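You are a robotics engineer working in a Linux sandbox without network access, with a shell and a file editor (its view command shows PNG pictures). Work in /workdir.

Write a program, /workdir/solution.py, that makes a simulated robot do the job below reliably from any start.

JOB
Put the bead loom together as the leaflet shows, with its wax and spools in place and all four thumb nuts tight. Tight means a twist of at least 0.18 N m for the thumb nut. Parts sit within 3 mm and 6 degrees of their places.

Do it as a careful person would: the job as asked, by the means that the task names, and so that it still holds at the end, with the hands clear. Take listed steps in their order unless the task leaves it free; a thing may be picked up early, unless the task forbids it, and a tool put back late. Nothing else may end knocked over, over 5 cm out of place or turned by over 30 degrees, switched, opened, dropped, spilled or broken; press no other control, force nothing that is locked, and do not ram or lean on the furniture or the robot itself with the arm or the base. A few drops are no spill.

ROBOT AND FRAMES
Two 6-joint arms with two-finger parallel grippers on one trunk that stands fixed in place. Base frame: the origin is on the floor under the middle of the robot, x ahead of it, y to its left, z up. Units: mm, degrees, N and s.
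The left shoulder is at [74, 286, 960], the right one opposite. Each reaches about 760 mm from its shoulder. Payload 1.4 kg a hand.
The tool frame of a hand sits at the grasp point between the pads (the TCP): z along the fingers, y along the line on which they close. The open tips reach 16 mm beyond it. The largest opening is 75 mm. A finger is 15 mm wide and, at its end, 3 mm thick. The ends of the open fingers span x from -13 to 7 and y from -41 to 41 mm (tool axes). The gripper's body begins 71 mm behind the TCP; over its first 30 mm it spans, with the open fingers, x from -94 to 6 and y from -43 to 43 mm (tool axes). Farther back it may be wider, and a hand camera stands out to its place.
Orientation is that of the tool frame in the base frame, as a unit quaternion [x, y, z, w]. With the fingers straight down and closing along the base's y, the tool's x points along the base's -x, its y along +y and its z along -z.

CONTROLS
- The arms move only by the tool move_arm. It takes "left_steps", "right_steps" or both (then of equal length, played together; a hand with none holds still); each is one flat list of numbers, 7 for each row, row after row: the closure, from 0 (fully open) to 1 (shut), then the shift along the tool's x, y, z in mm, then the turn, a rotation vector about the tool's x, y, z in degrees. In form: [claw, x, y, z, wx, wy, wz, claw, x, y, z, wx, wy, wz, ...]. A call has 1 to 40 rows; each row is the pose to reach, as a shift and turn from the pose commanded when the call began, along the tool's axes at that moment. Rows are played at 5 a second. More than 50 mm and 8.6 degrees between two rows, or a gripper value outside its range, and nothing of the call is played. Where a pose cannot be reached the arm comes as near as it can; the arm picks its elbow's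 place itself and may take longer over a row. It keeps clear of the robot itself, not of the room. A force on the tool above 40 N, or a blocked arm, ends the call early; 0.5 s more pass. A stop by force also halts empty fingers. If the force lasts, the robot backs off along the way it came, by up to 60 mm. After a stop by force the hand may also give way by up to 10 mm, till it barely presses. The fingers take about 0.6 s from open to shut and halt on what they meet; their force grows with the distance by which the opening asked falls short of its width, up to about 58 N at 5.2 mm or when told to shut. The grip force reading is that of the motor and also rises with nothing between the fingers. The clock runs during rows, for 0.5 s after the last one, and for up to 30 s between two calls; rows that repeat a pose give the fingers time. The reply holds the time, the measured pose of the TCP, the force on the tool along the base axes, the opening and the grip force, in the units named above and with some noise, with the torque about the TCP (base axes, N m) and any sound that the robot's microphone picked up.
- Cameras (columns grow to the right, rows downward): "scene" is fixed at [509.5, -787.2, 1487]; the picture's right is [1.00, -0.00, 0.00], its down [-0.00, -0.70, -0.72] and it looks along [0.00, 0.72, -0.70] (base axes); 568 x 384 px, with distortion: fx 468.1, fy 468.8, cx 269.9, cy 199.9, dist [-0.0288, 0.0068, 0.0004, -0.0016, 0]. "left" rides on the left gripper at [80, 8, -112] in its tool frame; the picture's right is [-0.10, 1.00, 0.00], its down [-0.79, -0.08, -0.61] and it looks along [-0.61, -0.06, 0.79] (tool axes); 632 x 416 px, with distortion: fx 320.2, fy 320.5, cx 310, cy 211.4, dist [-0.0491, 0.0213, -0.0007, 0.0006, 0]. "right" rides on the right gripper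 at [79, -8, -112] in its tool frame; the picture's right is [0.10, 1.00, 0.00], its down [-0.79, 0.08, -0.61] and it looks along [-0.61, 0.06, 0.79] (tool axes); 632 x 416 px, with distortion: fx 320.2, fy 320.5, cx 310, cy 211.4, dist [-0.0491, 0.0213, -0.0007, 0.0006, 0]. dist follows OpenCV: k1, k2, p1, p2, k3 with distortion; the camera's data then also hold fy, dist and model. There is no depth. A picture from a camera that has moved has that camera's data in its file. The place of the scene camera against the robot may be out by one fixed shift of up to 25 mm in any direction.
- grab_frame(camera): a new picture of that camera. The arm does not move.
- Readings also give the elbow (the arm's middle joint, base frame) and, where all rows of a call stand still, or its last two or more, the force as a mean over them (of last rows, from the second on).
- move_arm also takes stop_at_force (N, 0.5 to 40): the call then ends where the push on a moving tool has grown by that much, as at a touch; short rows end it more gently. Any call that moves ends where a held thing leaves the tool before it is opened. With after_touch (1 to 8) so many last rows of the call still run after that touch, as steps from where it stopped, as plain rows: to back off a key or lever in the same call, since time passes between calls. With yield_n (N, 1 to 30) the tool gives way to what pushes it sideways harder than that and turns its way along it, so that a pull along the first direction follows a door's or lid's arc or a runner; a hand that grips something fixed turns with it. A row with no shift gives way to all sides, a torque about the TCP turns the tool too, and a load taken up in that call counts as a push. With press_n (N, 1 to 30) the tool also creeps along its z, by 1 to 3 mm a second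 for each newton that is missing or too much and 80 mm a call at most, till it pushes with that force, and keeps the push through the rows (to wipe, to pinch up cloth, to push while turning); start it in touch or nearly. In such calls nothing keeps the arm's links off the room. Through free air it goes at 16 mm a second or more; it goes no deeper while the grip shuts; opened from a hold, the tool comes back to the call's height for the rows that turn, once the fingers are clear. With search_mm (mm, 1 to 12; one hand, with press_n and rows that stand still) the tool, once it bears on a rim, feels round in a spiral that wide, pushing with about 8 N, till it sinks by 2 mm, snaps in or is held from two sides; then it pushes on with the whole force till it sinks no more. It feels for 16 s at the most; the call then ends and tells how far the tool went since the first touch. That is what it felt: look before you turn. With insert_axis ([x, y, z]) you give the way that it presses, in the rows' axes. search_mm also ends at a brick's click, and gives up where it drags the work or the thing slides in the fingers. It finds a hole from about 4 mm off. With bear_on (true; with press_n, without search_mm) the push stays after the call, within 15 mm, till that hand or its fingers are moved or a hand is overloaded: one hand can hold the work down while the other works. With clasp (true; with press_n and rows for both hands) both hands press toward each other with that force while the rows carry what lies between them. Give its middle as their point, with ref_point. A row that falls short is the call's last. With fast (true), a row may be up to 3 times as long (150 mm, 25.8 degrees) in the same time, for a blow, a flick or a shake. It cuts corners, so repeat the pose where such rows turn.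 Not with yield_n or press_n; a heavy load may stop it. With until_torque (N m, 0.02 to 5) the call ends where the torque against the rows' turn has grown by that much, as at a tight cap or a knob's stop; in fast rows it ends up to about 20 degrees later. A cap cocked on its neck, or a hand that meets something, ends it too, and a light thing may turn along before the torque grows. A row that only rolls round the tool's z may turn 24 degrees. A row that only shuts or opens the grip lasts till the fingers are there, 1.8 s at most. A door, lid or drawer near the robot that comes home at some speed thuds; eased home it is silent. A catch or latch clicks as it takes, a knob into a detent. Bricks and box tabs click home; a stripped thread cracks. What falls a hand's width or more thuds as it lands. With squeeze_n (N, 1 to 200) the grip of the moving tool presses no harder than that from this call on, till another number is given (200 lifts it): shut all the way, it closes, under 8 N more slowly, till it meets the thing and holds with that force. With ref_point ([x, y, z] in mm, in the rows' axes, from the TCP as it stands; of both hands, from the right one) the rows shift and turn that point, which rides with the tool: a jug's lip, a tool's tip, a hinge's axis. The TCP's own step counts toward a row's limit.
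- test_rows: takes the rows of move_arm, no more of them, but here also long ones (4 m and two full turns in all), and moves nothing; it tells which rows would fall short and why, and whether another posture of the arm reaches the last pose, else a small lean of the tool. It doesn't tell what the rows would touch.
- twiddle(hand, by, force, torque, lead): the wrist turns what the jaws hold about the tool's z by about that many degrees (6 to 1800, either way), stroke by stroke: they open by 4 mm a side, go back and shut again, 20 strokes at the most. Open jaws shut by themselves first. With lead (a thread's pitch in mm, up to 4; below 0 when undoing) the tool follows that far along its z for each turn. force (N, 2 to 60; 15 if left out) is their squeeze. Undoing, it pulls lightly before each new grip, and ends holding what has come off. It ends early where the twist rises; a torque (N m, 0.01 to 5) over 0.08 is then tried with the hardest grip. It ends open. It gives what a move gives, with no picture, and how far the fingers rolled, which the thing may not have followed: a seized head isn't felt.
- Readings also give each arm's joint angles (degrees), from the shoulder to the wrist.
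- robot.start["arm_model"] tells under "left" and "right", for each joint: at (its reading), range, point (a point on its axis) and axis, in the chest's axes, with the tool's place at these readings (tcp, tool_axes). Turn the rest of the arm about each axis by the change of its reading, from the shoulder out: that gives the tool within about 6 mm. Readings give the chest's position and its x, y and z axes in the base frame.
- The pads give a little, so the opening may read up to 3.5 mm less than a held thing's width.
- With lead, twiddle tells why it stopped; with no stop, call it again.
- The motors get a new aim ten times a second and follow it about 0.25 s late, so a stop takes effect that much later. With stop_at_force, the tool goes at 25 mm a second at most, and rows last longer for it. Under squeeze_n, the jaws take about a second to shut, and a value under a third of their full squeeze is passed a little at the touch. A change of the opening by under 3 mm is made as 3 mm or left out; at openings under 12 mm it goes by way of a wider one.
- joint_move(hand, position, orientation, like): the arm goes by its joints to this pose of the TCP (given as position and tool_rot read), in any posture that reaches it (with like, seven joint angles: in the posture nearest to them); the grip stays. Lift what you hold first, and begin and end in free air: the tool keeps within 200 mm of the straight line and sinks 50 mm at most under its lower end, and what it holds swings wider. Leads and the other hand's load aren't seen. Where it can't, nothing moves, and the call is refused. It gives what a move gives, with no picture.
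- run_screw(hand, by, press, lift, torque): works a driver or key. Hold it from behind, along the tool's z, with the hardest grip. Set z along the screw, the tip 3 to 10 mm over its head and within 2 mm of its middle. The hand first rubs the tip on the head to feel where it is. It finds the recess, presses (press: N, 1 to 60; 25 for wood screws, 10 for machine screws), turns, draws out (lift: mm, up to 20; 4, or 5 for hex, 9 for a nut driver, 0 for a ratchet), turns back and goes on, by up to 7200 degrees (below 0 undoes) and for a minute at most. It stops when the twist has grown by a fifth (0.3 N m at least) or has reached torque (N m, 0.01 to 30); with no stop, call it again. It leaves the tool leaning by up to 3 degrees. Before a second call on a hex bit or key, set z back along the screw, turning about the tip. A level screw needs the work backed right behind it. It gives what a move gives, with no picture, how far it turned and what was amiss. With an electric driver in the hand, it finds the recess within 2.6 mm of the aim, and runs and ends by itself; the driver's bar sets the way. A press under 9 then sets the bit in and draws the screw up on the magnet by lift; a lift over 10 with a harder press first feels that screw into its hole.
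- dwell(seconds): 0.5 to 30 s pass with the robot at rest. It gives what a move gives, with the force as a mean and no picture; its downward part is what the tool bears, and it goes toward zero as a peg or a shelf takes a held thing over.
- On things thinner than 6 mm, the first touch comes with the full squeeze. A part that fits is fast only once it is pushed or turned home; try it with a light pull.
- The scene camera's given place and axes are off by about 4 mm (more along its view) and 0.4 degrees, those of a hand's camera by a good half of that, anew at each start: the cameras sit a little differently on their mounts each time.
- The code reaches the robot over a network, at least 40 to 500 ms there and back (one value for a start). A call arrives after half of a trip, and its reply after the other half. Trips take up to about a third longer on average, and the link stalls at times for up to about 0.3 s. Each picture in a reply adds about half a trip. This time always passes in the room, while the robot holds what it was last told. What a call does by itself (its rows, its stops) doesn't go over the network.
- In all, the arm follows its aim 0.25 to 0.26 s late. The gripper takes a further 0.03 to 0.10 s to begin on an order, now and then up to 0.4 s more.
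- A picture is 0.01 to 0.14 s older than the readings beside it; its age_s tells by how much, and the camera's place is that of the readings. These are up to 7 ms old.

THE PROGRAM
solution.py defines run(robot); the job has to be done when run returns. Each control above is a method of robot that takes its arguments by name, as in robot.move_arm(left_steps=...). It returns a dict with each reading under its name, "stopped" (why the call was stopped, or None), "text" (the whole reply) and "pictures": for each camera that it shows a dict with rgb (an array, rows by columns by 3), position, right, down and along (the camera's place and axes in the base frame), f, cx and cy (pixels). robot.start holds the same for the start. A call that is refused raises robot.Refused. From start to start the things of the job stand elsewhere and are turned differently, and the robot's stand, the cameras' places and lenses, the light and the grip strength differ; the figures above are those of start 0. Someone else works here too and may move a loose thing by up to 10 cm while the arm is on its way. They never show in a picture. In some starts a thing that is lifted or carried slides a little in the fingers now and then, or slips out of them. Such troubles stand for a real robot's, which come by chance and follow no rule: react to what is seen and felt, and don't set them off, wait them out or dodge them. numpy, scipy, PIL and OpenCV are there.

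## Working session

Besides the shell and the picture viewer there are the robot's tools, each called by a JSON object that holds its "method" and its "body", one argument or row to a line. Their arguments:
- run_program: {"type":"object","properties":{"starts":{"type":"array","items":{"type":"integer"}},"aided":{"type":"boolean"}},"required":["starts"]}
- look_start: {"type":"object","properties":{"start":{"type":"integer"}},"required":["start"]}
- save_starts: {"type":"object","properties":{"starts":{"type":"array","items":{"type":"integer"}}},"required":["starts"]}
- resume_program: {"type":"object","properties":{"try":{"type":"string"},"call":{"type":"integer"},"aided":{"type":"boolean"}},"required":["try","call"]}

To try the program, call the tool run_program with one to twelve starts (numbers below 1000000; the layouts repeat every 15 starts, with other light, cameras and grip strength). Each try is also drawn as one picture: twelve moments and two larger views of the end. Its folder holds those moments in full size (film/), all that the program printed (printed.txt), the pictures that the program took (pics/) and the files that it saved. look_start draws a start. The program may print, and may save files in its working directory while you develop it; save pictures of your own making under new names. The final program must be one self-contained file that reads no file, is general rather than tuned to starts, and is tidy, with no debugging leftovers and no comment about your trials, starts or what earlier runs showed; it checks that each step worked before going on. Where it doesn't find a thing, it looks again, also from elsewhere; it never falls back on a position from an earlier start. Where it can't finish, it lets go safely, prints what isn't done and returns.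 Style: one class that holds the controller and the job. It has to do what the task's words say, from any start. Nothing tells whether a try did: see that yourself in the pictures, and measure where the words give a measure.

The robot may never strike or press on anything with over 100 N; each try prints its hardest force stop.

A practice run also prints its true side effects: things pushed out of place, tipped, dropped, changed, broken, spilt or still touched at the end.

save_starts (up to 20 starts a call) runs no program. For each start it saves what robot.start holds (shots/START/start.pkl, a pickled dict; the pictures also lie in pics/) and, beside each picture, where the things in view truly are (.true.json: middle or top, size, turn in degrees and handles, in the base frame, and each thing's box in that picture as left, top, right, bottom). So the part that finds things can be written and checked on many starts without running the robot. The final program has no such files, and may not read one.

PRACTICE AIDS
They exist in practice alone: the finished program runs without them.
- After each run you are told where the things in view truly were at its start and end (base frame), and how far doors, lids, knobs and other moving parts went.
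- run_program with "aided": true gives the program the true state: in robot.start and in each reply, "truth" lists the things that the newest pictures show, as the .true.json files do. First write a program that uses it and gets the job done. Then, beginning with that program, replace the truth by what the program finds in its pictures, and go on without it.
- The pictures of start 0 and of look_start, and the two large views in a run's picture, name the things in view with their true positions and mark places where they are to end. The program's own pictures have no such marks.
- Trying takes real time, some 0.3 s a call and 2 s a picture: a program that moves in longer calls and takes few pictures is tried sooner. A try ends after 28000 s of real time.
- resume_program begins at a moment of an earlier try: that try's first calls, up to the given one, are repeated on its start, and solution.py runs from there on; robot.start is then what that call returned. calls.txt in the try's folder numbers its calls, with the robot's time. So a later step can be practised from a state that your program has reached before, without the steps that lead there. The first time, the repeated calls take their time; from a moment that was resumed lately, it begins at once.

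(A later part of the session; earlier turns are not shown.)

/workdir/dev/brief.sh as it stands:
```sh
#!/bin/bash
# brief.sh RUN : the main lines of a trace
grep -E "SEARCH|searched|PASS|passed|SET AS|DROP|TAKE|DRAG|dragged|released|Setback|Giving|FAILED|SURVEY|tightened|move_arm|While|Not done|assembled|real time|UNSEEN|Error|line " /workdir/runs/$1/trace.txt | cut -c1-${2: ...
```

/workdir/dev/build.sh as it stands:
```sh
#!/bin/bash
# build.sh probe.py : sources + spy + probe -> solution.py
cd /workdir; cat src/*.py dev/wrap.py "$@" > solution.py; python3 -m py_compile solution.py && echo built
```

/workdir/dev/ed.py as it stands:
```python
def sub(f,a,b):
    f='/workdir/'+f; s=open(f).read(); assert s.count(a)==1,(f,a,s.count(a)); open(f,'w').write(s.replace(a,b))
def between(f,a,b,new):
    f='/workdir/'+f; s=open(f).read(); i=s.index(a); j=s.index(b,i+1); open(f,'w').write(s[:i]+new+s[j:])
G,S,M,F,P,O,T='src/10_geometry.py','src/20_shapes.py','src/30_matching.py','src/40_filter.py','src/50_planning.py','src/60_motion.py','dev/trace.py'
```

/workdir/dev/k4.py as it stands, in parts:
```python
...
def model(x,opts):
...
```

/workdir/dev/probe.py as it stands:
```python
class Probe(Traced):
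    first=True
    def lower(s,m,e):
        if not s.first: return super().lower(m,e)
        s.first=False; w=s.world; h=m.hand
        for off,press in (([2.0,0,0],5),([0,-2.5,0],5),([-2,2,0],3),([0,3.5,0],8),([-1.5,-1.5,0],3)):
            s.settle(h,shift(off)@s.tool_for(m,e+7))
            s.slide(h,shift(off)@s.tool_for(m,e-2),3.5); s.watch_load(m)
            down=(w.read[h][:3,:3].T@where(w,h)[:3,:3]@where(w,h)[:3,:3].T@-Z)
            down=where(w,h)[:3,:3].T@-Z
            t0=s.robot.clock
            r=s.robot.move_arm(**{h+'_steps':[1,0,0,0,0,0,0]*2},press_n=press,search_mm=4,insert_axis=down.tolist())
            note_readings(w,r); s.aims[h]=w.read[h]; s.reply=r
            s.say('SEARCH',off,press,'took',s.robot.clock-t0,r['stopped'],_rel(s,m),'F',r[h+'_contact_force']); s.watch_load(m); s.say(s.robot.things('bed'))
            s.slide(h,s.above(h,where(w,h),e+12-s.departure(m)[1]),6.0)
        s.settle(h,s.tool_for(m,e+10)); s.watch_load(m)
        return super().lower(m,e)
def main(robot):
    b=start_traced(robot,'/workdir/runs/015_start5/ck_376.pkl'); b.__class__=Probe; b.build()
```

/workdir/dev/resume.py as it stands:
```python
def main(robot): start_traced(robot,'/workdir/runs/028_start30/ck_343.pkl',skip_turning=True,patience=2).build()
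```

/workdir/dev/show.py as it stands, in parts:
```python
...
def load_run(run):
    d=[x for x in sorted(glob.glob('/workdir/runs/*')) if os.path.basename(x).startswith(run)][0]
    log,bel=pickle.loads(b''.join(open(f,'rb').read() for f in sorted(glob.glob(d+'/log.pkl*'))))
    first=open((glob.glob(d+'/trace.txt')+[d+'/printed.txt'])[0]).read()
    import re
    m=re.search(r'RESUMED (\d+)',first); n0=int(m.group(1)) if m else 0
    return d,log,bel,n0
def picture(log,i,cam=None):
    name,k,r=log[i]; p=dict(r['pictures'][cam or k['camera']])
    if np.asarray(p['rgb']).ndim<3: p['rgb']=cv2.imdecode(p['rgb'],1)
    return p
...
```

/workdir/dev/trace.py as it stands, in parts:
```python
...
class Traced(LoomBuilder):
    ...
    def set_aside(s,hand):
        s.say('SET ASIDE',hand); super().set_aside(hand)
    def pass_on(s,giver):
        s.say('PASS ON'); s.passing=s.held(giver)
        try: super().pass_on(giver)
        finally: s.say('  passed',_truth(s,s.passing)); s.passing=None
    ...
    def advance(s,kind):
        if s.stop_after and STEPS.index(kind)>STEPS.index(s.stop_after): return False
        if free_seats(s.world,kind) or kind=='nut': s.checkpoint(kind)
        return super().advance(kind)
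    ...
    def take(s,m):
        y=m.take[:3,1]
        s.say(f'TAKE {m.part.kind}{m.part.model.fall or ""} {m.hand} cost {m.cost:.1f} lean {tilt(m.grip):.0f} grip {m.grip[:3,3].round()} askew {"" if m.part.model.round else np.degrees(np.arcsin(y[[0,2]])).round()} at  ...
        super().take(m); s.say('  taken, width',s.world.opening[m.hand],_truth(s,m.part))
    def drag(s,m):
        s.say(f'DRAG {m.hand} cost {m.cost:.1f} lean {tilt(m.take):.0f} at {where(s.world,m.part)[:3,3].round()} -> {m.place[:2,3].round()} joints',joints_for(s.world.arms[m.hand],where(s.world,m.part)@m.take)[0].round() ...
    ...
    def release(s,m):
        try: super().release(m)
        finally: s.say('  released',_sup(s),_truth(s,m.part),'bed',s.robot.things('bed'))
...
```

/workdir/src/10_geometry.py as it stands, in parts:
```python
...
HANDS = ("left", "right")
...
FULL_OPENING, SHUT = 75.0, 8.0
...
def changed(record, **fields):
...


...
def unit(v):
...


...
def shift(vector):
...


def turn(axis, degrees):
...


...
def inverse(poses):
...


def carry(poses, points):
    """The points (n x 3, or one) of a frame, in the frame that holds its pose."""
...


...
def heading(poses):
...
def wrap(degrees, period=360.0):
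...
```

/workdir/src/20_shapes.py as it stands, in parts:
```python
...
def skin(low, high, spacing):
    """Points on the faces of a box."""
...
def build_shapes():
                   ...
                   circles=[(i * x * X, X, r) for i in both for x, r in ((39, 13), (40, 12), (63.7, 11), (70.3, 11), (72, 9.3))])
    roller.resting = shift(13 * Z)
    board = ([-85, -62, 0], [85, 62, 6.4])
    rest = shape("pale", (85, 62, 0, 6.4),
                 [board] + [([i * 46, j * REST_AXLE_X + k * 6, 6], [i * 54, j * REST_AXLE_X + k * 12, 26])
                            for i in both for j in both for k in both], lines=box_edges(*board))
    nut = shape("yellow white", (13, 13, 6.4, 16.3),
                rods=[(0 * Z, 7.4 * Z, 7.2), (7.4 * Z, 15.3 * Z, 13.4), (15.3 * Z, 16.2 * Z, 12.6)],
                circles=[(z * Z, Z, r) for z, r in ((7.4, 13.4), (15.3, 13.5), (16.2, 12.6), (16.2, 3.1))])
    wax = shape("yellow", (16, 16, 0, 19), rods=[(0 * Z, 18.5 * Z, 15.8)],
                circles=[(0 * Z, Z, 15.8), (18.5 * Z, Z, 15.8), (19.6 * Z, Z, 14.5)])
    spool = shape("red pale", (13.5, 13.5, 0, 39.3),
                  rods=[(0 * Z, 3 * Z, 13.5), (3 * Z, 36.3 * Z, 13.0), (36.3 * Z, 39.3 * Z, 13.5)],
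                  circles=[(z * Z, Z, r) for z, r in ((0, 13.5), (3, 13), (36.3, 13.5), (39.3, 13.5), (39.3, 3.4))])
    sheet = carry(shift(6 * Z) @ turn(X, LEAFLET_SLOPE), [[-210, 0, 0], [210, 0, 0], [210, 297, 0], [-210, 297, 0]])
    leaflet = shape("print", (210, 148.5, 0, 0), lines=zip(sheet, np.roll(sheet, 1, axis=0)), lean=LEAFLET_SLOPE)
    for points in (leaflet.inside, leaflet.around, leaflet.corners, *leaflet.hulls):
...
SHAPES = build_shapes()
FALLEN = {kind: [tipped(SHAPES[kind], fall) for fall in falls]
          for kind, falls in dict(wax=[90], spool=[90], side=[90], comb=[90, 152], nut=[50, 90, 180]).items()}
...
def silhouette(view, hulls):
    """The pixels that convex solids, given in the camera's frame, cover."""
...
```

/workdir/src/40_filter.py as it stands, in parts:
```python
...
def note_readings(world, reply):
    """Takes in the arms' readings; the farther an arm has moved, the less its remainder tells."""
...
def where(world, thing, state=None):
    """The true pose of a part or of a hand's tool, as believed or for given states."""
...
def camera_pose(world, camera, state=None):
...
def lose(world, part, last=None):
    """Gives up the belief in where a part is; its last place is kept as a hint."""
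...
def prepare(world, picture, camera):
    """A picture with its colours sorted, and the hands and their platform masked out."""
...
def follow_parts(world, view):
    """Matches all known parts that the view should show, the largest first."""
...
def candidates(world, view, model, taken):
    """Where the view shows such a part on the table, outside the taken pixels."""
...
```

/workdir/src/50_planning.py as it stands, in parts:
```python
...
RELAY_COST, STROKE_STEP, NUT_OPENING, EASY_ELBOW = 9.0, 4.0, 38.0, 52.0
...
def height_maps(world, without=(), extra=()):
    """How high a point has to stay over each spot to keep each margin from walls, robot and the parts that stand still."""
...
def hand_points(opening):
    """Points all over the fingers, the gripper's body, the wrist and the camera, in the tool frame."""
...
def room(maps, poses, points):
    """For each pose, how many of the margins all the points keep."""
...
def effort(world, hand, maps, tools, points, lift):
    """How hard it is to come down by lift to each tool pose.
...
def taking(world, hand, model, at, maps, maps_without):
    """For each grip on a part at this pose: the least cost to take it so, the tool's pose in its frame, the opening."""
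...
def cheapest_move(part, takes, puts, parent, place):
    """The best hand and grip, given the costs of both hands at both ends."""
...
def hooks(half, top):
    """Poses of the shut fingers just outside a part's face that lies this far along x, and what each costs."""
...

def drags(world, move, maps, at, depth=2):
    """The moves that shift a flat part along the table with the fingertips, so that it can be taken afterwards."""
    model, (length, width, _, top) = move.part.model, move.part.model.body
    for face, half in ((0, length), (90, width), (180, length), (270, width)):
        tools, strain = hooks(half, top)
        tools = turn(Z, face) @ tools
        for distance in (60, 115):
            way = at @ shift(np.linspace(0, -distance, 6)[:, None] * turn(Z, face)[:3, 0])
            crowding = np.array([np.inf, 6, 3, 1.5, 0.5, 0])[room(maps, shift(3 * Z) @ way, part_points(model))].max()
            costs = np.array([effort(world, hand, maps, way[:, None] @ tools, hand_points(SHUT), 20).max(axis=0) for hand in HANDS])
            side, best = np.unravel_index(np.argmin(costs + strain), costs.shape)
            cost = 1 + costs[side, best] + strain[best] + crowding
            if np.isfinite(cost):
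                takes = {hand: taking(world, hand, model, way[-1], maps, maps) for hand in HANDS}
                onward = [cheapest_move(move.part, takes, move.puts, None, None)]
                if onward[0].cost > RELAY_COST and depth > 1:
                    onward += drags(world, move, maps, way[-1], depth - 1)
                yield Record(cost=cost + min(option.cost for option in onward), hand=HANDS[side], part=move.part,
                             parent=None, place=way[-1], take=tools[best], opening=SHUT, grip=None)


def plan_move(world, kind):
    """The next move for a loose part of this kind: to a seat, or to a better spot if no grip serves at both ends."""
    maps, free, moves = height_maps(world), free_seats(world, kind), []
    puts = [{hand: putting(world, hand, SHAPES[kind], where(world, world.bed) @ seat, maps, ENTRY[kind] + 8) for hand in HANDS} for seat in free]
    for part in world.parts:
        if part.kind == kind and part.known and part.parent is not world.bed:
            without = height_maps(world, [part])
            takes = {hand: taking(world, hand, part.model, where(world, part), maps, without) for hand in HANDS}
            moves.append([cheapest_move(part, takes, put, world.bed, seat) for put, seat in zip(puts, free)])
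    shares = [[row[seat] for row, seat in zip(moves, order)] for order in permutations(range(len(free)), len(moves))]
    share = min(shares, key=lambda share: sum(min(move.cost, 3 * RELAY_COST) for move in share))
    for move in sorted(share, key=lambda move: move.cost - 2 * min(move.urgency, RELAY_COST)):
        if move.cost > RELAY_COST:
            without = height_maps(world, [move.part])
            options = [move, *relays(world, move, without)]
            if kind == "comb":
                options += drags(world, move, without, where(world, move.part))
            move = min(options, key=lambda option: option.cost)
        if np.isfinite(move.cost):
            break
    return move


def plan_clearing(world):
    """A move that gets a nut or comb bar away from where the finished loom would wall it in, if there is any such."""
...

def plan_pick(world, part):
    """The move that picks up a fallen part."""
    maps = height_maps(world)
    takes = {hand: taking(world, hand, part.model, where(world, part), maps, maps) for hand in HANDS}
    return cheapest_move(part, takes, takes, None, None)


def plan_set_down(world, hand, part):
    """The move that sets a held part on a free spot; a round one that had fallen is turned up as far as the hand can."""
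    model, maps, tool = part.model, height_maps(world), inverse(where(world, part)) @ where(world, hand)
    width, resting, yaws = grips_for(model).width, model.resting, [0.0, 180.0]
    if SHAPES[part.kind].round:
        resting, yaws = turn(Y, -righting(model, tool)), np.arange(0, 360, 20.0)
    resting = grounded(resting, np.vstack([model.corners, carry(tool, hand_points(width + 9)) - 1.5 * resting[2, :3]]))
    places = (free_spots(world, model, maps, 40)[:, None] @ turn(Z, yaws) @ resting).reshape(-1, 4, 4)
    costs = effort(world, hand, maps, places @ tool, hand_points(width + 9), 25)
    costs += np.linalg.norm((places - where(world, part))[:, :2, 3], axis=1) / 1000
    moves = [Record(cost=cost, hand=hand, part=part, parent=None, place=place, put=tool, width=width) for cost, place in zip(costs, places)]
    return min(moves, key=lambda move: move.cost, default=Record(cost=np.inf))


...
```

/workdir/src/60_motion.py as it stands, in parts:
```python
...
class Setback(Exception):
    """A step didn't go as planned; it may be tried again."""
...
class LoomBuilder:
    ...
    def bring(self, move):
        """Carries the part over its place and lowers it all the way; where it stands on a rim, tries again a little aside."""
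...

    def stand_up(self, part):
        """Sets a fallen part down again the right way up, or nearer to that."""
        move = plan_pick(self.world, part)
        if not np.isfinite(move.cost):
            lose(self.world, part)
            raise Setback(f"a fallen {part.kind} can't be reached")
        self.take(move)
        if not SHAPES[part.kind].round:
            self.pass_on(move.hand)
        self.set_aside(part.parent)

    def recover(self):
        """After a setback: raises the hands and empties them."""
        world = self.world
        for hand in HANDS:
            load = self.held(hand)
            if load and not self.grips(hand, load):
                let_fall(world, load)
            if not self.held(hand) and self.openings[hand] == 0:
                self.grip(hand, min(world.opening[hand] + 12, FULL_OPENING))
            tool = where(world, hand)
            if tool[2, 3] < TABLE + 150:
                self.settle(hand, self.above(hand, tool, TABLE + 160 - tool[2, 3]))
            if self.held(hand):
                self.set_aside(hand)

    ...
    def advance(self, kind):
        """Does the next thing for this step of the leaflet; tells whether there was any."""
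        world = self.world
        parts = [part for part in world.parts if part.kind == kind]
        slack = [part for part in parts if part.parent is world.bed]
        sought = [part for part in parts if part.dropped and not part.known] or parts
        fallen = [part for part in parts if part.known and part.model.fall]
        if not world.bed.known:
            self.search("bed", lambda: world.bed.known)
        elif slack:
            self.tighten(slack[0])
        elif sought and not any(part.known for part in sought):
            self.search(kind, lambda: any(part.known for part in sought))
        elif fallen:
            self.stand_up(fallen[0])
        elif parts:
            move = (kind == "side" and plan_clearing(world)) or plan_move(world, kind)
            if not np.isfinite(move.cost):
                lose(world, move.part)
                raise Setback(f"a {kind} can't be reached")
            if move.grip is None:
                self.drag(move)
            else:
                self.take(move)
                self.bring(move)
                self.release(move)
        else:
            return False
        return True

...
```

```bash
cd /workdir; dev/brief.sh 035_start30 150 | grep -v "SEARCH\|SET AS" | sed -n 5,60p; cd dev; python3 show.py 035 347r,351r,365r,369r,374r,379r 2 190,90,450,330
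```

```text
[365 692s] TAKE nut180 right cost 5.1 lean 28 grip [ 2.  0. 20.] askew  at [334. -89. 740.] -> SPOT  true ([332.0, -89.0, 748.0], 145.0, 0)
[384 731s]   released bed55 res81 ([252.0, -17.0, 748.0], -41.0, 0) bed [([443.0, -31.0, 784.0], -47.0, 0)]
[386 737s]   searched [(180, [254.0, -16.0, 740.0], 0, np.float64(0.71)), (0, [764.0, -183.0, 740.0], 0, None)] [([252.0, -17.0, 748.0], -41.0, 0), ([
[386 737s] TAKE nut180 right cost 5.2 lean 28 grip [ 2.  0. 20.] askew  at [254. -16. 740.] -> SPOT  true ([252.0, -17.0, 748.0], -41.0, 0)
[405 773s]   released bed56 res82 ([275.0, -27.0, 754.0], 24.0, 90) bed [([443.0, -31.0, 784.0], -47.0, 0)]
[407 779s]   searched [(90, [278.0, -31.0, 740.0], 115, np.float64(0.54)), (0, [764.0, -184.0, 740.0], 0, None)] [([275.0, -27.0, 754.0], 24.0, 90), (
[407 779s] TAKE nut90 left cost 21.2 lean 0 grip [ 3. -0. 23.] askew [-0.  0.] at [278. -31. 740.] -> SPOT  true ([275.0, -27.0, 754.0], 24.0, 90)
[426 822s]   released bed42 res64 ([365.0, 229.0, 755.0], 161.0, 124) bed [([443.0, -31.0, 784.0], -47.0, 0)]
[428 826s]   searched [(180, [365.0, 241.0, 740.0], 0, np.float64(0.68)), (0, [764.0, -184.0, 740.0], 0, None)] [([365.0, 229.0, 755.0], 161.0, 124), 
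[428 826s] TAKE nut180 left cost 5.1 lean 28 grip [ 2.  0. 20.] askew  at [365. 241. 740.] -> SPOT  true ([365.0, 229.0, 755.0], 161.0, 124)
[445 863s]   released bed60 res56 nut52 ([359.0, 258.0, 748.0], 38.0, 0) bed [([443.0, -31.0, 784.0], -47.0, 0)]
[447 868s]   searched [(180, [361.0, 260.0, 740.0], 0, np.float64(0.66)), (0, [764.0, -184.0, 740.0], 0, None)] [([359.0, 258.0, 748.0], 38.0, 0), ([3
[447 868s] TAKE nut180 left cost 5.1 lean 28 grip [ 2.  0. 20.] askew  at [361. 260. 740.] -> SPOT  true ([359.0, 258.0, 748.0], 38.0, 0)
[464 903s]   released bed60 res55 nut51 ([370.0, 220.0, 748.0], -128.0, 0) bed [([443.0, -31.0, 784.0], -47.0, 0)]
[466 907s]   searched [(180, [372.0, 221.0, 740.0], 0, np.float64(0.65)), (0, [763.0, -183.0, 740.0], 0, None)] [([370.0, 220.0, 748.0], -128.0, 0), (
[466 907s] TAKE nut180 left cost 5.1 lean 28 grip [ 2.  0. 20.] askew  at [372. 221. 740.] -> SPOT  true ([370.0, 220.0, 748.0], -128.0, 0)
[484 944s]   released bed60 res56 nut56 ([376.0, 226.0, 750.0], 84.0, 48) bed [([443.0, -31.0, 784.0], -47.0, 0)]
[486 948s]   searched [(50, [378.0, 229.0, 740.0], 54, np.float64(0.66)), (0, [763.0, -184.0, 740.0], 0, None)] [([376.0, 226.0, 750.0], 84.0, 48), ([
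[486 948s] TAKE nut50 left cost 1.0 lean 0 grip [-3.  0. 23.] askew [0. 0.] at [378. 229. 740.] -> SPOT  true ([376.0, 226.0, 750.0], 84.0, 48)
[504 985s]   released bed58 res58 nut65 nut50 ([367.0, 232.0, 748.0], -53.0, 0) bed [([443.0, -31.0, 784.0], -47.0, 0)]
Setback: a fallen nut can't be reached.
[505 993s] TAKE nut left cost 1.1 lean 0 grip [-3.  0. 22.] askew  at [367. 232. 740.] -> seat [-80.  50.] true ([367.0, 232.0, 748.0], -53.0, 0)
[527 1030s]   released bed62 res81 nut71 ([425.0, 62.0, 830.0], -50.0, 0) bed [([443.0, -31.0, 784.0], -47.0, 0)]
[540 1051s]   tightened 2300 ([425.0, 62.0, 830.0], 78.0, 0) PAST SEAT -128.0 bed [([443.0, -31.0, 784.0], -47.0, 0)]
[543 1058s]   searched [(0, [763.0, -184.0, 740.0], 0, np.float64(0.75))] [([425.0, 62.0, 830.0], 78.0, 0), ([352.0, -6.0, 830.0], 84.0, 0), ([460.0, 
[543 1058s] TAKE nut right cost 7.9 lean 55 grip [-10.   0.  20.] askew  at [ 763. -184.  740.] -> seat [80. 50.] true ([760.0, -183.0, 748.0], -40.0,
[575 1112s]   released bed66 nut55 ([534.0, -56.0, 830.0], -24.0, 0) bed [([442.0, -31.0, 784.0], -47.0, 0)]
      [332] move_arm stopped in row 8 (right hand): the torque grew by the amount asked; the commanded pose is now the measured one ['stopped in row 8
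[684 1318s]   tightened 2228.0 ([533.0, -56.0, 824.0], -54.0, 0) PAST SEAT 30.0 bed [([442.0, -31.0, 784.0], -47.0, 0)]
The loom is assembled.
```

View /workdir/v/a.png

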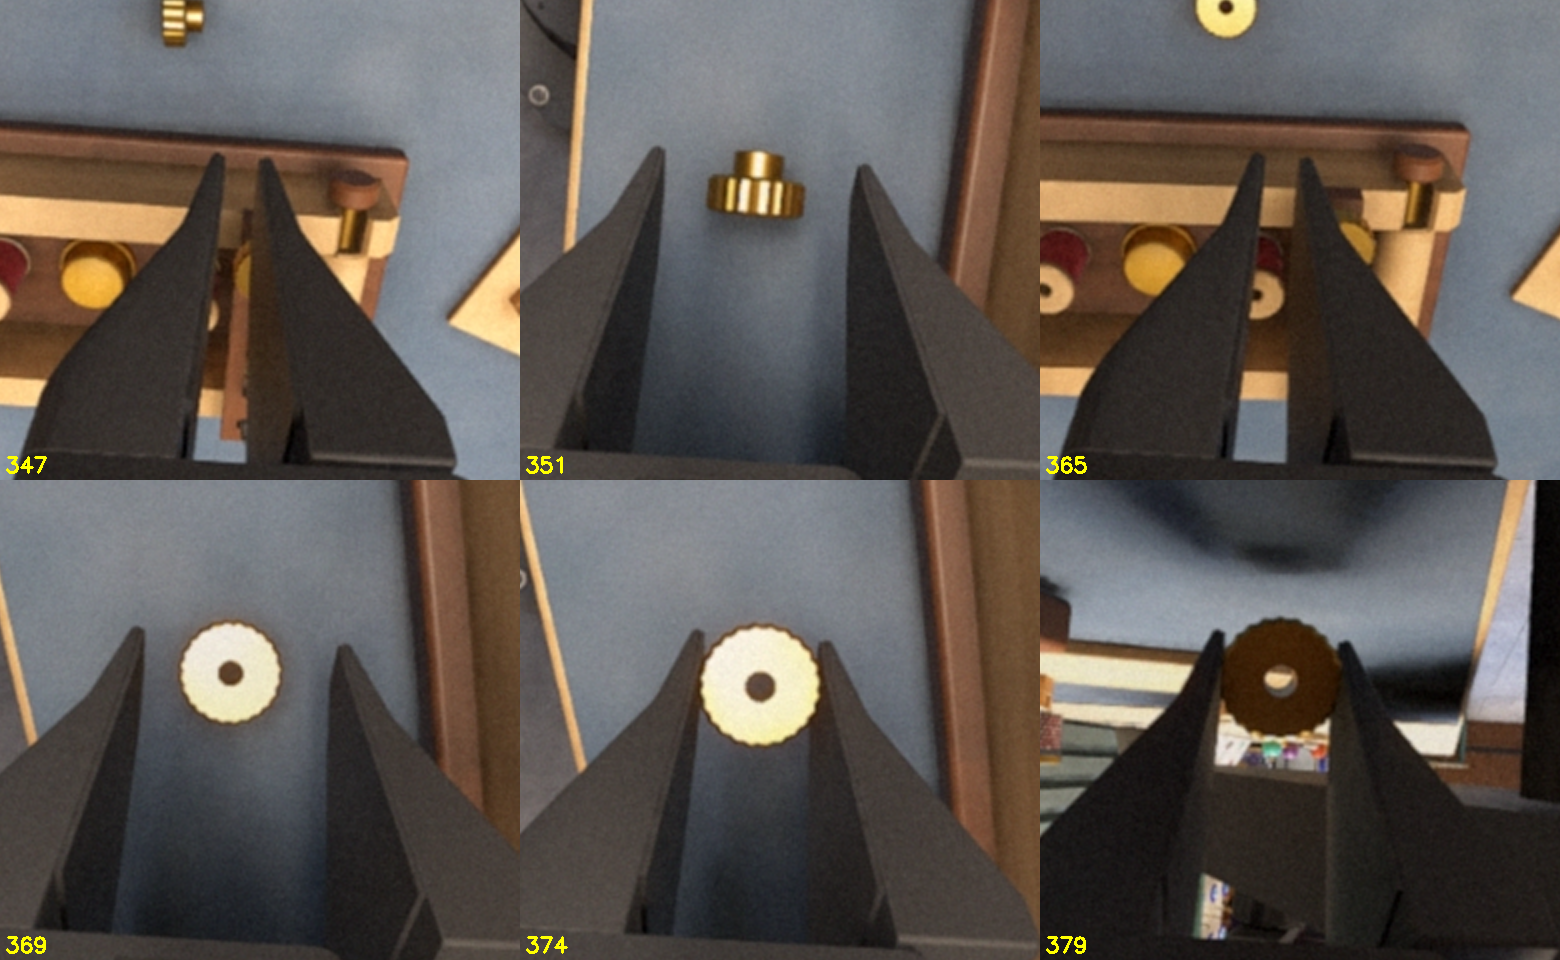

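```bash
cd /workdir; sed -n '/^\[407 779s\] TAKE/,/^\[447/p' runs/035_start30/trace.txt | cut -c1-200 | grep -v "SEARCH\|CHECK"; cd dev; python3 show.py 035 421r,426r,428r,430r,432r,436r 2 190,60,450,300
```

```text
[407 779s] TAKE nut90 left cost 21.2 lean 0 grip [ 3. -0. 23.] askew [-0.  0.] at [278. -31. 740.] -> SPOT  true ([275.0, -27.0, 754.0], 24.0, 90)
[414 800s]   reached in 2 bed42 nut46 err [ 0.2 -0.1  0.7] elbow 83
[417 804s]     load 0.56/105* 0.57/104 0.57/104  in hand [-1.1  0.1  0.7 -0.1 -0.8  0.2] rel  bed 0.48 ([276.0, -25.0, 805.0], 25.0, 90)
[417 804s]   taken, width 26.3 ([276.0, -25.0, 805.0], 25.0, 90)
[417 804s] SET ASIDE left
[419 812s]     load 0.56/105* 0.57/104 0.57/104  in hand  rel [14.9 -2.1 24. ] a0.6 bed None ([364.0, 231.0, 785.0], 161.0, 124)
[421 815s]     load 0.57/104* 0.56/104 0.58/104  in hand  rel [ 5.5 -1.3 10. ] a0.4 bed None ([364.0, 230.0, 768.0], 161.0, 124)
[422 817s]       down shake 0.0 [2.  0.5 4.2] a0.4 F [-1.2, 0.1, 3.0] ([365.0, 230.0, 761.0], 161.0, 124)
[423 818s]       down shake 0.0 [-0.1  0.4 -1.2] a0.4 F [-1.3, -1.1, 1.8] ([365.0, 229.0, 755.0], 161.0, 124)
[426 822s]   released bed42 res64 ([365.0, 229.0, 755.0], 161.0, 124) bed [([443.0, -31.0, 784.0], -47.0, 0)]
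[428 826s]   searched [(180, [365.0, 241.0, 740.0], 0, np.float64(0.68)), (0, [764.0, -184.0, 740.0], 0, None)] [([365.0, 229.0, 755.0], 161.0, 124), ([352.0, -6.0, 830.0], 84.0, 0), ([461.0, -123.0, 
[428 826s] TAKE nut180 left cost 5.1 lean 28 grip [ 2.  0. 20.] askew  at [365. 241. 740.] -> SPOT  true ([365.0, 229.0, 755.0], 161.0, 124)
[434 843s]   reached in 2 res62 nut54 err [0.7 0.1 0.8] elbow 117
[437 846s]     load 0.74/57 0.81/56* 0.82/55  in hand [ 0.9 -0.3 -2.  -0.2 -1.4 -0. ] rel  bed None ([364.0, 241.0, 792.0], 155.0, 180)
[437 846s]   taken, width 25.7 ([364.0, 241.0, 792.0], 155.0, 180)
[437 846s] SET ASIDE left
[438 846s]     load 0.81/57* 0.82/56 0.83/55  in hand  rel [24.   4.3 21.2] a80.8 bed None ([364.0, 241.0, 792.0], 155.0, 180)
[440 856s]     load 0.76/56* 0.77/57 0.77/57  in hand  rel [ 8.4 -2.4  1.6] a0.8 bed 0.53 ([360.0, 237.0, 764.0], 14.0, 103)
[441 858s]       down shake 0.0 [1.3 1.6 1.1] a0.5 F [-2.0, -1.0, 0.2] ([364.0, 238.0, 756.0], 14.0, 102)
[442 860s]       down shake 0.0 [-0.3  1.6 -0.5] a0.3 F [-0.6, 0.7, 3.5] ([365.0, 238.0, 755.0], 14.0, 102)
[445 863s]   released bed60 res56 nut52 ([359.0, 258.0, 748.0], 38.0, 0) bed [([443.0, -31.0, 784.0], -47.0, 0)]
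        align 0.51 -> 0.62 [-0.6 -1.9 -1.2 -0.1  0.2  0.4] 839
[447 868s]   searched [(180, [361.0, 260.0, 740.0], 0, np.float64(0.66)), (0, [764.0, -184.0, 740.0], 0, None)] [([359.0, 258.0, 748.0], 38.0, 0), ([352.0, -6.0, 830.0], 84.0, 0), ([461.0, -123.0, 830
```

View /workdir/v/a.png

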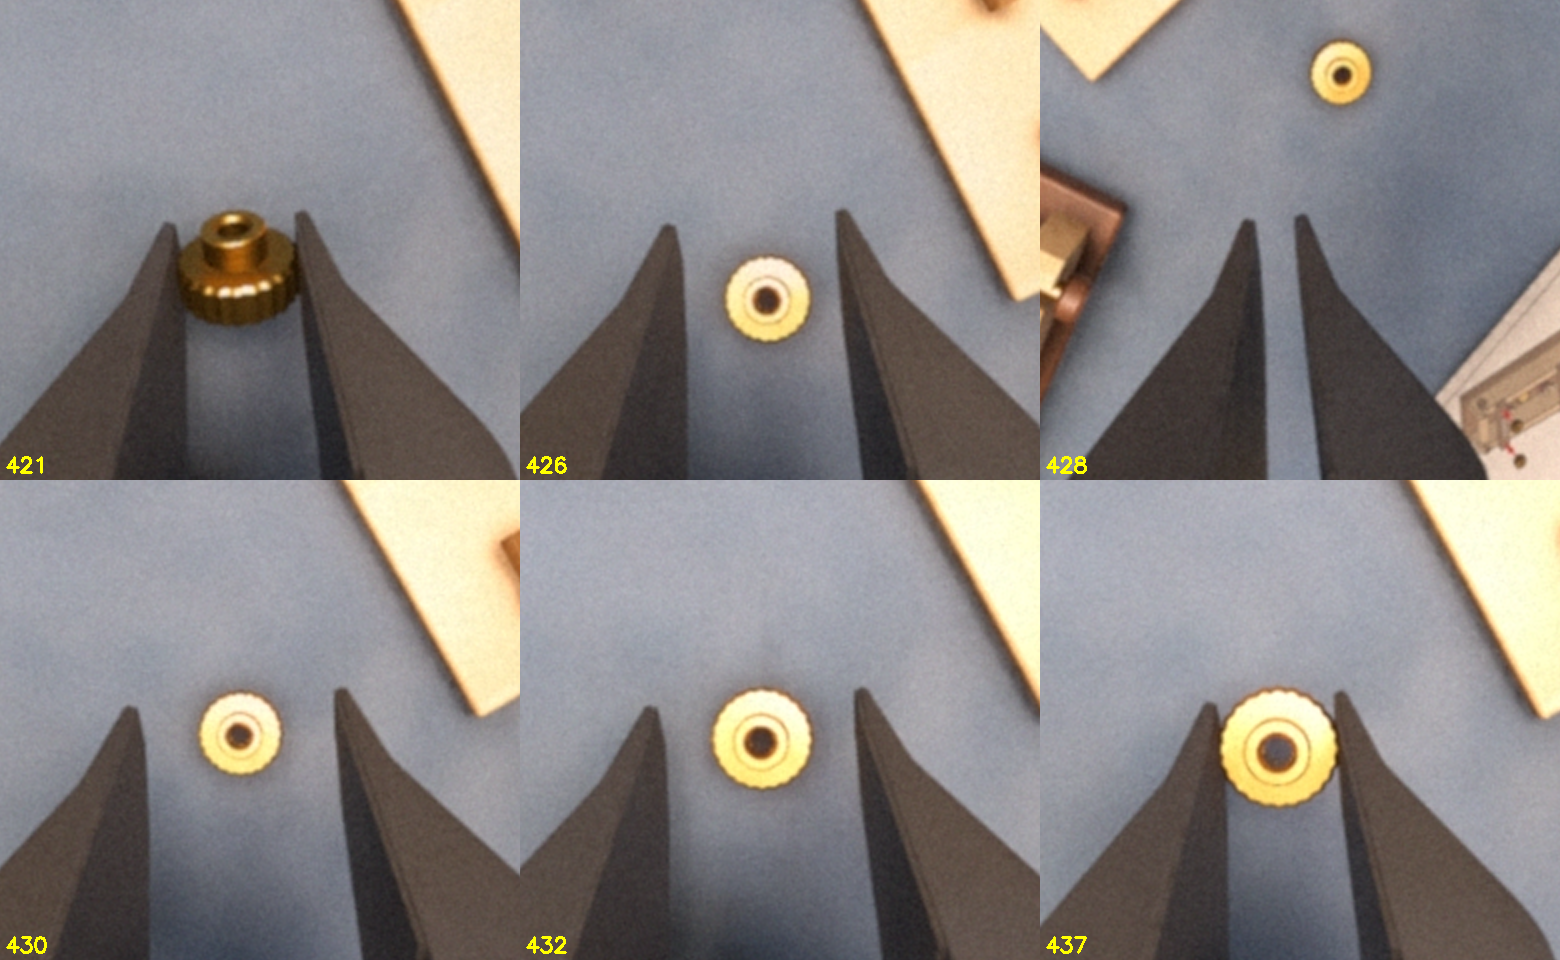

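```bash
cd /workdir/dev && cat > /tmp/e.py <<'EOF'
from ed import *
sub(S,"for z, r in ((7.4, 13.4), (15.3, 13.5), (16.2, 12.6), (16.2, 3.1))])","for z, r in ((0, 3.4), (0, 6.9), (7.4, 13.4), (15.3, 13.5), (16.2, 12.6), (16.2, 3.1))])")
EOF
PYTHONPATH=. python3 /tmp/e.py
cat > c1.py <<'EOF'
"""c1.py RUN kind call,call : the best candidate of each lie"""
from show import *
import lib,re
def world_at(d,log,n0,i):
    cks=sorted(int(re.findall(r'ck_(\d+)',f)[0]) for f in glob.glob(d+'/ck_*.pkl'))
    ck=max(c for c in cks if c<=i+n0); w=pickle.load(open(f'{d}/ck_{ck}.pkl','rb'))['world']
    j=max(j for j in range(i+1) if 'left_position' in log[j][2]); note_readings(w,log[j][2])
    return w
def overlap(view,model,placed):
    cov=silhouette(view,[carry(placed,h) for h in model.hulls]); r=int(6*view.focal[0]/placed[2,3])
    near=(cv2.dilate(cov,cv2.getStructuringElement(cv2.MORPH_ELLIPSE,(2*r+1,)*2))>0)&~view.blocked
    a,b=cov[near],1-view.colours['table'][near]
    return np.minimum(a,b).sum()/np.maximum(a,b).sum()
if __name__=='__main__':
  d,log,bel,n0=load_run(sys.argv[1]); kind=sys.argv[2]
  for c in sys.argv[3].split(','):
    c,*lab=c.split(':'); i=min(bel,key=lambda j:abs(j-(int(c)-n0)+.1)); w=world_at(d,log,n0,i); cam=bel[i][0]
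    at=[p[1] for p in bel[i][2] if (p[0]==kind or p[0][0]==kind) and p[2]][0]
    for p in w.parts:
        if p.kind==kind: lose(w,p)
    view=prepare(w,picture(log,i,cam),cam); follow_parts(w,view); out=[]
    for m in [SHAPES[kind],*FALLEN[kind]]:
        fs=[f for f in candidates(w,view,m,np.zeros_like(view.blocked)) if np.linalg.norm((f.place-at)[:2,3])<40]
        if not fs: out.append(f'{m.fall}: -'); continue
        for f in fs: f.o=overlap(view,m,f.fit.pose); f.h=heading(camera_pose(w,cam)@f.fit.pose)
        f=max(fs,key=lambda f:f.fit.support+f.o); L=[f]
        g=[x for x in fs if abs(wrap(x.h-f.h))>90]
        if g: L.append(max(g,key=lambda f:f.fit.support+f.o))
        out.append(f'{m.fall}: '+' / '.join(f's{f.fit.support:.2f} n{f.fit.count} c{f.quality-f.fit.support:.2f} o{f.o:.2f} h{f.h:.0f}' for f in L))
    C=camera_pose(w,cam); v=C[:3,3]-at[:3,3]
    print(i+n0,lab,'d%.0f a%.0f'%(np.linalg.norm(v),np.degrees(np.arccos(unit(v)[2]))),' | '.join(out),flush=True)
EOF
python3 c1.py 035 nut 347:90,349:90,351:90,365:0,367:0,369:0,386:0,407:90,409:90,412:90,428:180,430:180,432:180,447:0,449:0,451:0,486:50,488:50,490:50,507:0,509:0
```

```text
347 ['90'] d308 a11 0: - | 50: - | 90: s0.63 n64 c0.87 o0.83 h-47 | 180: -
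349 ['90'] d231 a2 0: - | 50: - | 90: s0.55 n72 c0.90 o0.80 h-47 | 180: -
351 ['90'] d192 a2 0: - | 50: - | 90: s0.51 n86 c0.89 o0.82 h-46 | 180: -
365 ['0'] d309 a10 0: s0.73 n91 c0.84 o0.81 h-0 | 50: s0.51 n87 c0.84 o0.75 h-83 | 90: - | 180: s0.52 n75 c0.86 o0.78 h-0
367 ['0'] d218 a5 0: s0.69 n112 c0.66 o0.74 h0 | 50: - | 90: - | 180: s0.55 n95 c0.69 o0.70 h0
369 ['0'] d182 a5 0: s0.69 n135 c0.61 o0.74 h0 | 50: - | 90: - | 180: s0.56 n114 c0.68 o0.68 h0
386 ['0'] d314 a12 0: s0.70 n86 c0.93 o0.82 h0 | 50: s0.52 n82 c0.96 o0.78 h-60 / s0.51 n83 c0.98 o0.78 h171 | 90: - | 180: s0.52 n74 c0.98 o0.79 h0
407 ['90'] d313 a13 0: - | 50: - | 90: s0.60 n62 c0.74 o0.83 h-68 | 180: -
410 ['90'] d221 a22 0: - | 50: - | 90: s0.55 n97 c0.99 o0.90 h-66 | 180: -
412 ['90'] d183 a26 0: - | 50: - | 90: s0.57 n118 c0.98 o0.89 h-66 | 180: -
428 ['180'] d304 a9 0: s0.63 n90 c0.93 o0.86 h0 | 50: s0.53 n88 c0.96 o0.81 h-110 / s0.53 n87 c0.93 o0.80 h120 | 90: - | 180: s0.63 n78 c0.96 o0.83 h0
430 ['180'] d213 a5 0: s0.56 n116 c0.68 o0.84 h0 | 50: - | 90: - | 180: -
432 ['180'] d177 a6 0: s0.53 n137 c0.72 o0.86 h-0 | 50: - | 90: - | 180: s0.64 n116 c0.71 o0.81 h-0
447 ['0'] d305 a9 0: s0.69 n92 c0.87 o0.81 h0 | 50: - | 90: - | 180: s0.50 n80 c0.93 o0.77 h0
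449 ['0'] d213 a5 0: - | 50: - | 90: - | 180: -
451 ['0'] d176 a6 0: - | 50: - | 90: - | 180: -
486 ['50'] d307 a11 0: s0.50 n89 c0.96 o0.92 h-0 | 50: s0.67 n83 c1.00 o0.88 h53 | 90: - | 180: -
488 ['50'] d217 a22 0: - | 50: s0.57 n93 c0.96 o0.89 h54 | 90: - | 180: -
490 ['50'] d184 a25 0: - | 50: - | 90: - | 180: -
507 ['0'] d211 a23 0: s0.57 n124 c1.00 o0.89 h0 | 50: - | 90: - | 180: -
509 ['0'] d174 a28 0: s0.62 n147 c1.00 o0.89 h-0 | 50: - | 90: - | 180: -
```

```bash
cd /workdir; echo "def main(robot): start_traced(robot,'/workdir/runs/024_start17/ck_227.pkl',skip_turning=True,patience=1,stop_after='comb').build()" > dev/resume.py; dev/build.sh dev/trace.py dev/resume.py
```

```text
built
```

{"method": "resume_program", "body": {
  "try": "024_start17",
  "call": 227,
  "aided": true
}}

```text
start 17: the program ran to its end; ended at 361 s after 5 calls; force stops 0; side effects: none; picture: runs/036_start17/film.png
truly, at the start (base frame, mm): loom bed middle [453.0, -17.0, 784.0], turned -41.0 degrees; thread wax middle [652.0, -390.0, 750.0], turned 45.0 degrees; warp spool middle [653.0, -100.0, 760.0], turned -63.0 degrees; loom side middle [560.0, 146.0, 763.0], turned 139.0 degrees; warp roller middle [266.0, 207.0, 763.0], turned -39.0 degrees; comb bar middle [706.0, -283.0, 749.0], turned -24.0 degrees; warp spool middle [571.0, -333.0, 760.0], turned 131.0 degrees; loom side middle [620.0, 7.0, 763.0], turned -44.0 degrees; warp roller middle [313.0, 170.0, 763.0], turned -39.0 degrees; comb bar middle [675.0, -223.0, 749.0], turned -45.0 degrees; thumb nut middle [515.0, -228.0, 748.0], turned 165.0 degrees; thumb nut middle [563.0, -256.0, 748.0], turned -68.0 degrees; thumb nut middle [471.0, 145.0, 748.0], turned 71.0 degrees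; thumb nut middle [634.0, -342.0, 748.0], turned 143.0 degrees; roller rest middle [289.0, 189.0, 753.0], turned -39.0 degrees; leaflet middle [629.0, 297.0, 873.0], turned -43.0 degrees
truly, at the end (base frame, mm): loom bed middle [453.0, -17.0, 784.0], turned -41.0 degrees; thread wax middle [453.0, -16.0, 768.0], turned 90.0 degrees; warp spool middle [489.0, -49.0, 778.0], turned -60.0 degrees; loom side middle [420.0, -55.0, 781.0], turned 138.0 degrees; warp roller middle [365.0, 60.0, 789.0], turned -41.0 degrees; comb bar middle [706.0, -283.0, 749.0], turned -24.0 degrees; warp spool middle [416.0, 16.0, 778.0], turned 174.0 degrees; loom side middle [487.0, 20.0, 781.0], turned -42.0 degrees; warp roller middle [541.0, -96.0, 789.0], turned -42.0 degrees; comb bar middle [608.0, -102.0, 748.0], turned 136.0 degrees; thumb nut middle [515.0, -228.0, 748.0], turned 165.0 degrees; thumb nut middle [563.0, -256.0, 748.0], turned -68.0 degrees; thumb nut middle [471.0, 145.0, 748.0], turned 71.0 degrees; thumb nut middle [634.0, -342.0, 748.0], turned 143.0 degrees; sealed bead pot middle [389.0, 615.0, 779.0], turned -45.0 degrees; sealed bead pot middle [460.0, 559.0, 779.0], turned -45.0 degrees
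Setback: a fallen comb can't be reached.
Setback: a fallen comb can't be reached.
Giving up: a fallen comb can't be reached.
Not done: 2 x comb not in place; 4 x nut not in place; 4 x nut not tight.
real time 9 cpu 4
```

```bash
cd /workdir; cut -c1-240 runs/036_start17/trace.txt | head -50
```

```text
RESUMED 227
[227 0s] CHECKPOINT comb
[227 0s] SEARCH comb [([706.0, -283.0, 749.0], -24.0, 0), ([608.0, -102.0, 748.0], 136.0, 152)]
        align 0.49 -> 0.70 [ 1.1  1.3  0.6  0.   0.3 -0.1] 447
[229 354s]   searched [(0, [707.0, -285.0, 740.0], -114, np.float64(0.75)), (152, [603.0, -101.0, 743.0], -135, np.float64(0.73))] [([706.0, -283.0, 749.0], -24.0, 0), ([608.0, -102.0, 748.0], 136.0, 152)]
[229 354s] CHECKPOINT comb
Setback: a fallen comb can't be reached.
[229 354s] CHECKPOINT comb
[229 354s] SEARCH comb [([706.0, -283.0, 749.0], -24.0, 0), ([608.0, -102.0, 748.0], 136.0, 152)]
[231 357s]   searched [(0, [707.0, -285.0, 740.0], -114, np.float64(0.76)), (152, [603.0, -102.0, 743.0], -135, np.float64(0.73))] [([706.0, -283.0, 749.0], -24.0, 0), ([608.0, -102.0, 748.0], 136.0, 152)]
[231 357s] CHECKPOINT comb
Setback: a fallen comb can't be reached.
Giving up: a fallen comb can't be reached.
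Not done: 2 x comb not in place; 4 x nut not in place; 4 x nut not tight.
```

```bash
cd /workdir/dev && cat > /tmp/e.py <<'EOF'
from ed import *
between(P,'def drags(world','def plan_move','''def drags(world, move, maps, at, depth=2):
    """The moves that shift a part along the table with the fingertips, so that it can be taken afterwards."""
    model, (length, width, _, top) = move.part.model, move.part.model.body
    level, points = inverse(model.resting), skin([3 - length, 3 - width, 3], [length - 3, width - 3, top], 7)
    for face, half in ((0, length), (90, width), (180, length), (270, width)):
        tools, strain = hooks(half, top)
        tools = turn(Z, face) @ tools
        for distance in (60, 115):
            way = at @ level @ shift(np.linspace(0, -distance, 6)[:, None] * turn(Z, face)[:3, 0])
            crowding = np.array([np.inf, 9, 6, 3, 1, 0])[room(maps, way, points)].max()
            costs = np.array([effort(world, hand, maps, way[:, None] @ tools, hand_points(SHUT), 20).max(axis=0) for hand in HANDS])
            side, best = np.unravel_index(np.argmin(costs + strain), costs.shape)
            cost, place = 1 + costs[side, best] + strain[best] + crowding, way[-1] @ model.resting
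            if np.isfinite(cost):
                takes = {hand: taking(world, hand, model, place, maps, maps) for hand in HANDS}
                onward = [cheapest_move(move.part, takes, move.puts, None, None)]
                if onward[0].cost > RELAY_COST and depth > 1:
                    onward += drags(world, move, maps, place, depth - 1)
                yield Record(cost=cost + min(option.cost for option in onward), hand=HANDS[side], part=move.part,
                             parent=None, place=place, take=level @ tools[best], opening=SHUT, grip=None)


''')
between(P,'def plan_pick(world','def plan_set_down','''def plan_pick(world, part):
    """The move that picks up a fallen part, or first drags it to where that can be done."""
    maps, at = height_maps(world), where(world, part)
    takes = {hand: taking(world, hand, part.model, at, maps, maps) for hand in HANDS}
    move = cheapest_move(part, takes, {hand: changed(take, costs=np.zeros_like(take.costs)) for hand, take in takes.items()}, None, None)
    return move if np.isfinite(move.cost) else min([move, *drags(world, move, height_maps(world, [part]), at)], key=lambda move: move.cost)


''')
between(O,'    def stand_up(self, part):','    def recover(self','')
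sub(O,'''        elif fallen:
            self.stand_up(fallen[0])
''','')
between(O,'''            move = (kind == "side" and plan_clearing''','''        else:
            return False''','''            self.carry_out(plan_pick(world, fallen[0]) if fallen else (kind == "side" and plan_clearing(world)) or plan_move(world, kind))
''')
sub(O,'''    def recover(self):''','''    def carry_out(self, move):
        """Drags or carries a part as planned; one that has fallen is set down the right way up, or nearer to that."""
        part = move.part
        if not np.isfinite(move.cost):
            lose(self.world, part)
            raise Setback(f"a {part.kind} can't be reached")
        if move.grip is None:
            return self.drag(move)
        self.take(move)
        if not part.model.fall:
            self.bring(move)
            return self.release(move)
        if not SHAPES[part.kind].round:
            self.pass_on(move.hand)
        self.set_aside(part.parent)

    def recover(self):''')
EOF
PYTHONPATH=. python3 /tmp/e.py; cd ..;  dev/build.sh dev/trace.py dev/resume.py
```

```text
built
```

{"method": "resume_program", "body": {
  "try": "024_start17",
  "call": 227,
  "aided": true
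}}

```text
start 17: the program ran to its end; ended at 425 s after 27 calls; force stops 0; side effects: none; picture: runs/037_start17/film.png
truly, at the start (base frame, mm): loom bed middle [453.0, -17.0, 784.0], turned -41.0 degrees; thread wax middle [652.0, -390.0, 750.0], turned 45.0 degrees; warp spool middle [653.0, -100.0, 760.0], turned -63.0 degrees; loom side middle [560.0, 146.0, 763.0], turned 139.0 degrees; warp roller middle [266.0, 207.0, 763.0], turned -39.0 degrees; comb bar middle [706.0, -283.0, 749.0], turned -24.0 degrees; warp spool middle [571.0, -333.0, 760.0], turned 131.0 degrees; loom side middle [620.0, 7.0, 763.0], turned -44.0 degrees; warp roller middle [313.0, 170.0, 763.0], turned -39.0 degrees; comb bar middle [675.0, -223.0, 749.0], turned -45.0 degrees; thumb nut middle [515.0, -228.0, 748.0], turned 165.0 degrees; thumb nut middle [563.0, -256.0, 748.0], turned -68.0 degrees; thumb nut middle [471.0, 145.0, 748.0], turned 71.0 degrees; thumb nut middle [634.0, -342.0, 748.0], turned 143.0 degrees; roller rest middle [289.0, 189.0, 753.0], turned -39.0 degrees; leaflet middle [629.0, 297.0, 873.0], turned -43.0 degrees
truly, at the end (base frame, mm): loom bed middle [453.0, -17.0, 784.0], turned -41.0 degrees; thread wax middle [453.0, -16.0, 768.0], turned 90.0 degrees; warp spool middle [489.0, -49.0, 778.0], turned -60.0 degrees; loom side middle [420.0, -55.0, 781.0], turned 138.0 degrees; warp roller middle [365.0, 60.0, 789.0], turned -42.0 degrees; comb bar middle [706.0, -283.0, 749.0], turned -24.0 degrees; warp spool middle [416.0, 16.0, 778.0], turned 174.0 degrees; loom side middle [487.0, 20.0, 781.0], turned -42.0 degrees; warp roller middle [541.0, -96.0, 789.0], turned -42.0 degrees; comb bar middle [558.0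, -188.0, 748.0], turned 161.0 degrees; thumb nut middle [515.0, -228.0, 748.0], turned 165.0 degrees; thumb nut middle [563.0, -257.0, 748.0], turned -66.0 degrees; thumb nut middle [471.0, 145.0, 748.0], turned 71.0 degrees; thumb nut middle [634.0, -342.0, 748.0], turned 143.0 degrees; sealed bead pot middle [389.0, 615.0, 779.0], turned -45.0 degrees; sealed bead pot middle [460.0, 559.0, 779.0], turned -45.0 degrees
Setback: a comb can't be reached.
Setback: a comb can't be reached.
Giving up: a comb can't be reached.
Not done: 2 x comb not in place; 4 x nut not in place; 4 x nut not tight.
real time 57 cpu 18
```

```bash
cd /workdir; cut -c1-240 runs/037_start17/trace.txt | grep -v "CHECK\|SEARCH"| head -50
```

```text
RESUMED 227
        align 0.49 -> 0.70 [ 1.2  1.4  0.6  0.1  0.2 -0.1] 447
[229 354s]   searched [(0, [707.0, -285.0, 740.0], -114, np.float64(0.75)), (152, [603.0, -101.0, 743.0], -135, np.float64(0.74))] [([706.0, -283.0, 749.0], -24.0, 0), ([608.0, -102.0, 748.0], 136.0, 152)]
[229 354s] DRAG right cost 31.8 lean 51 at [ 603. -101.  743.] -> [ 522. -183.] joints [16. 83. 33. 27. 71. 67.] true ([608.0, -102.0, 748.0], 136.0, 152)
        align 0.29 -> 0.53 [-0.  -1.5  3.9 -0.1  0.1 -0.2] 240
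[233 367s]       settled in 2 F [13.9, 3.5, -1.8]
        align 0.23 -> 0.53 [-1.9  0.3 -1.   0.2 -0.2  0.2] 331
[235 370s]   reached in 1 bed54 com67 err [ 1.  -0.8  0.5] elbow 36
[251 416s]   searched [(0, [707.0, -285.0, 740.0], -114, np.float64(0.79)), (152, [562.0, -190.0, 743.0], 71, np.float64(0.54))] [([706.0, -283.0, 749.0], -24.0, 0), ([558.0, -188.0, 748.0], 161.0, 157)]
[251 416s]   dragged to [ 562. -190.  743.] 71.0 ([558.0, -188.0, 748.0], 161.0, 157)
Setback: a comb can't be reached.
[253 419s]   searched [(0, [707.0, -285.0, 740.0], -114, np.float64(0.77)), (152, [563.0, -191.0, 744.0], 71, np.float64(0.74))] [([706.0, -283.0, 749.0], -24.0, 0), ([558.0, -188.0, 748.0], 161.0, 157)]
Setback: a comb can't be reached.
Giving up: a comb can't be reached.
Not done: 2 x comb not in place; 4 x nut not in place; 4 x nut not tight.
```

```bash
cd /workdir/dev; python3 show.py 037 229,234,239,253 1.2
```

```text
(no output)
```

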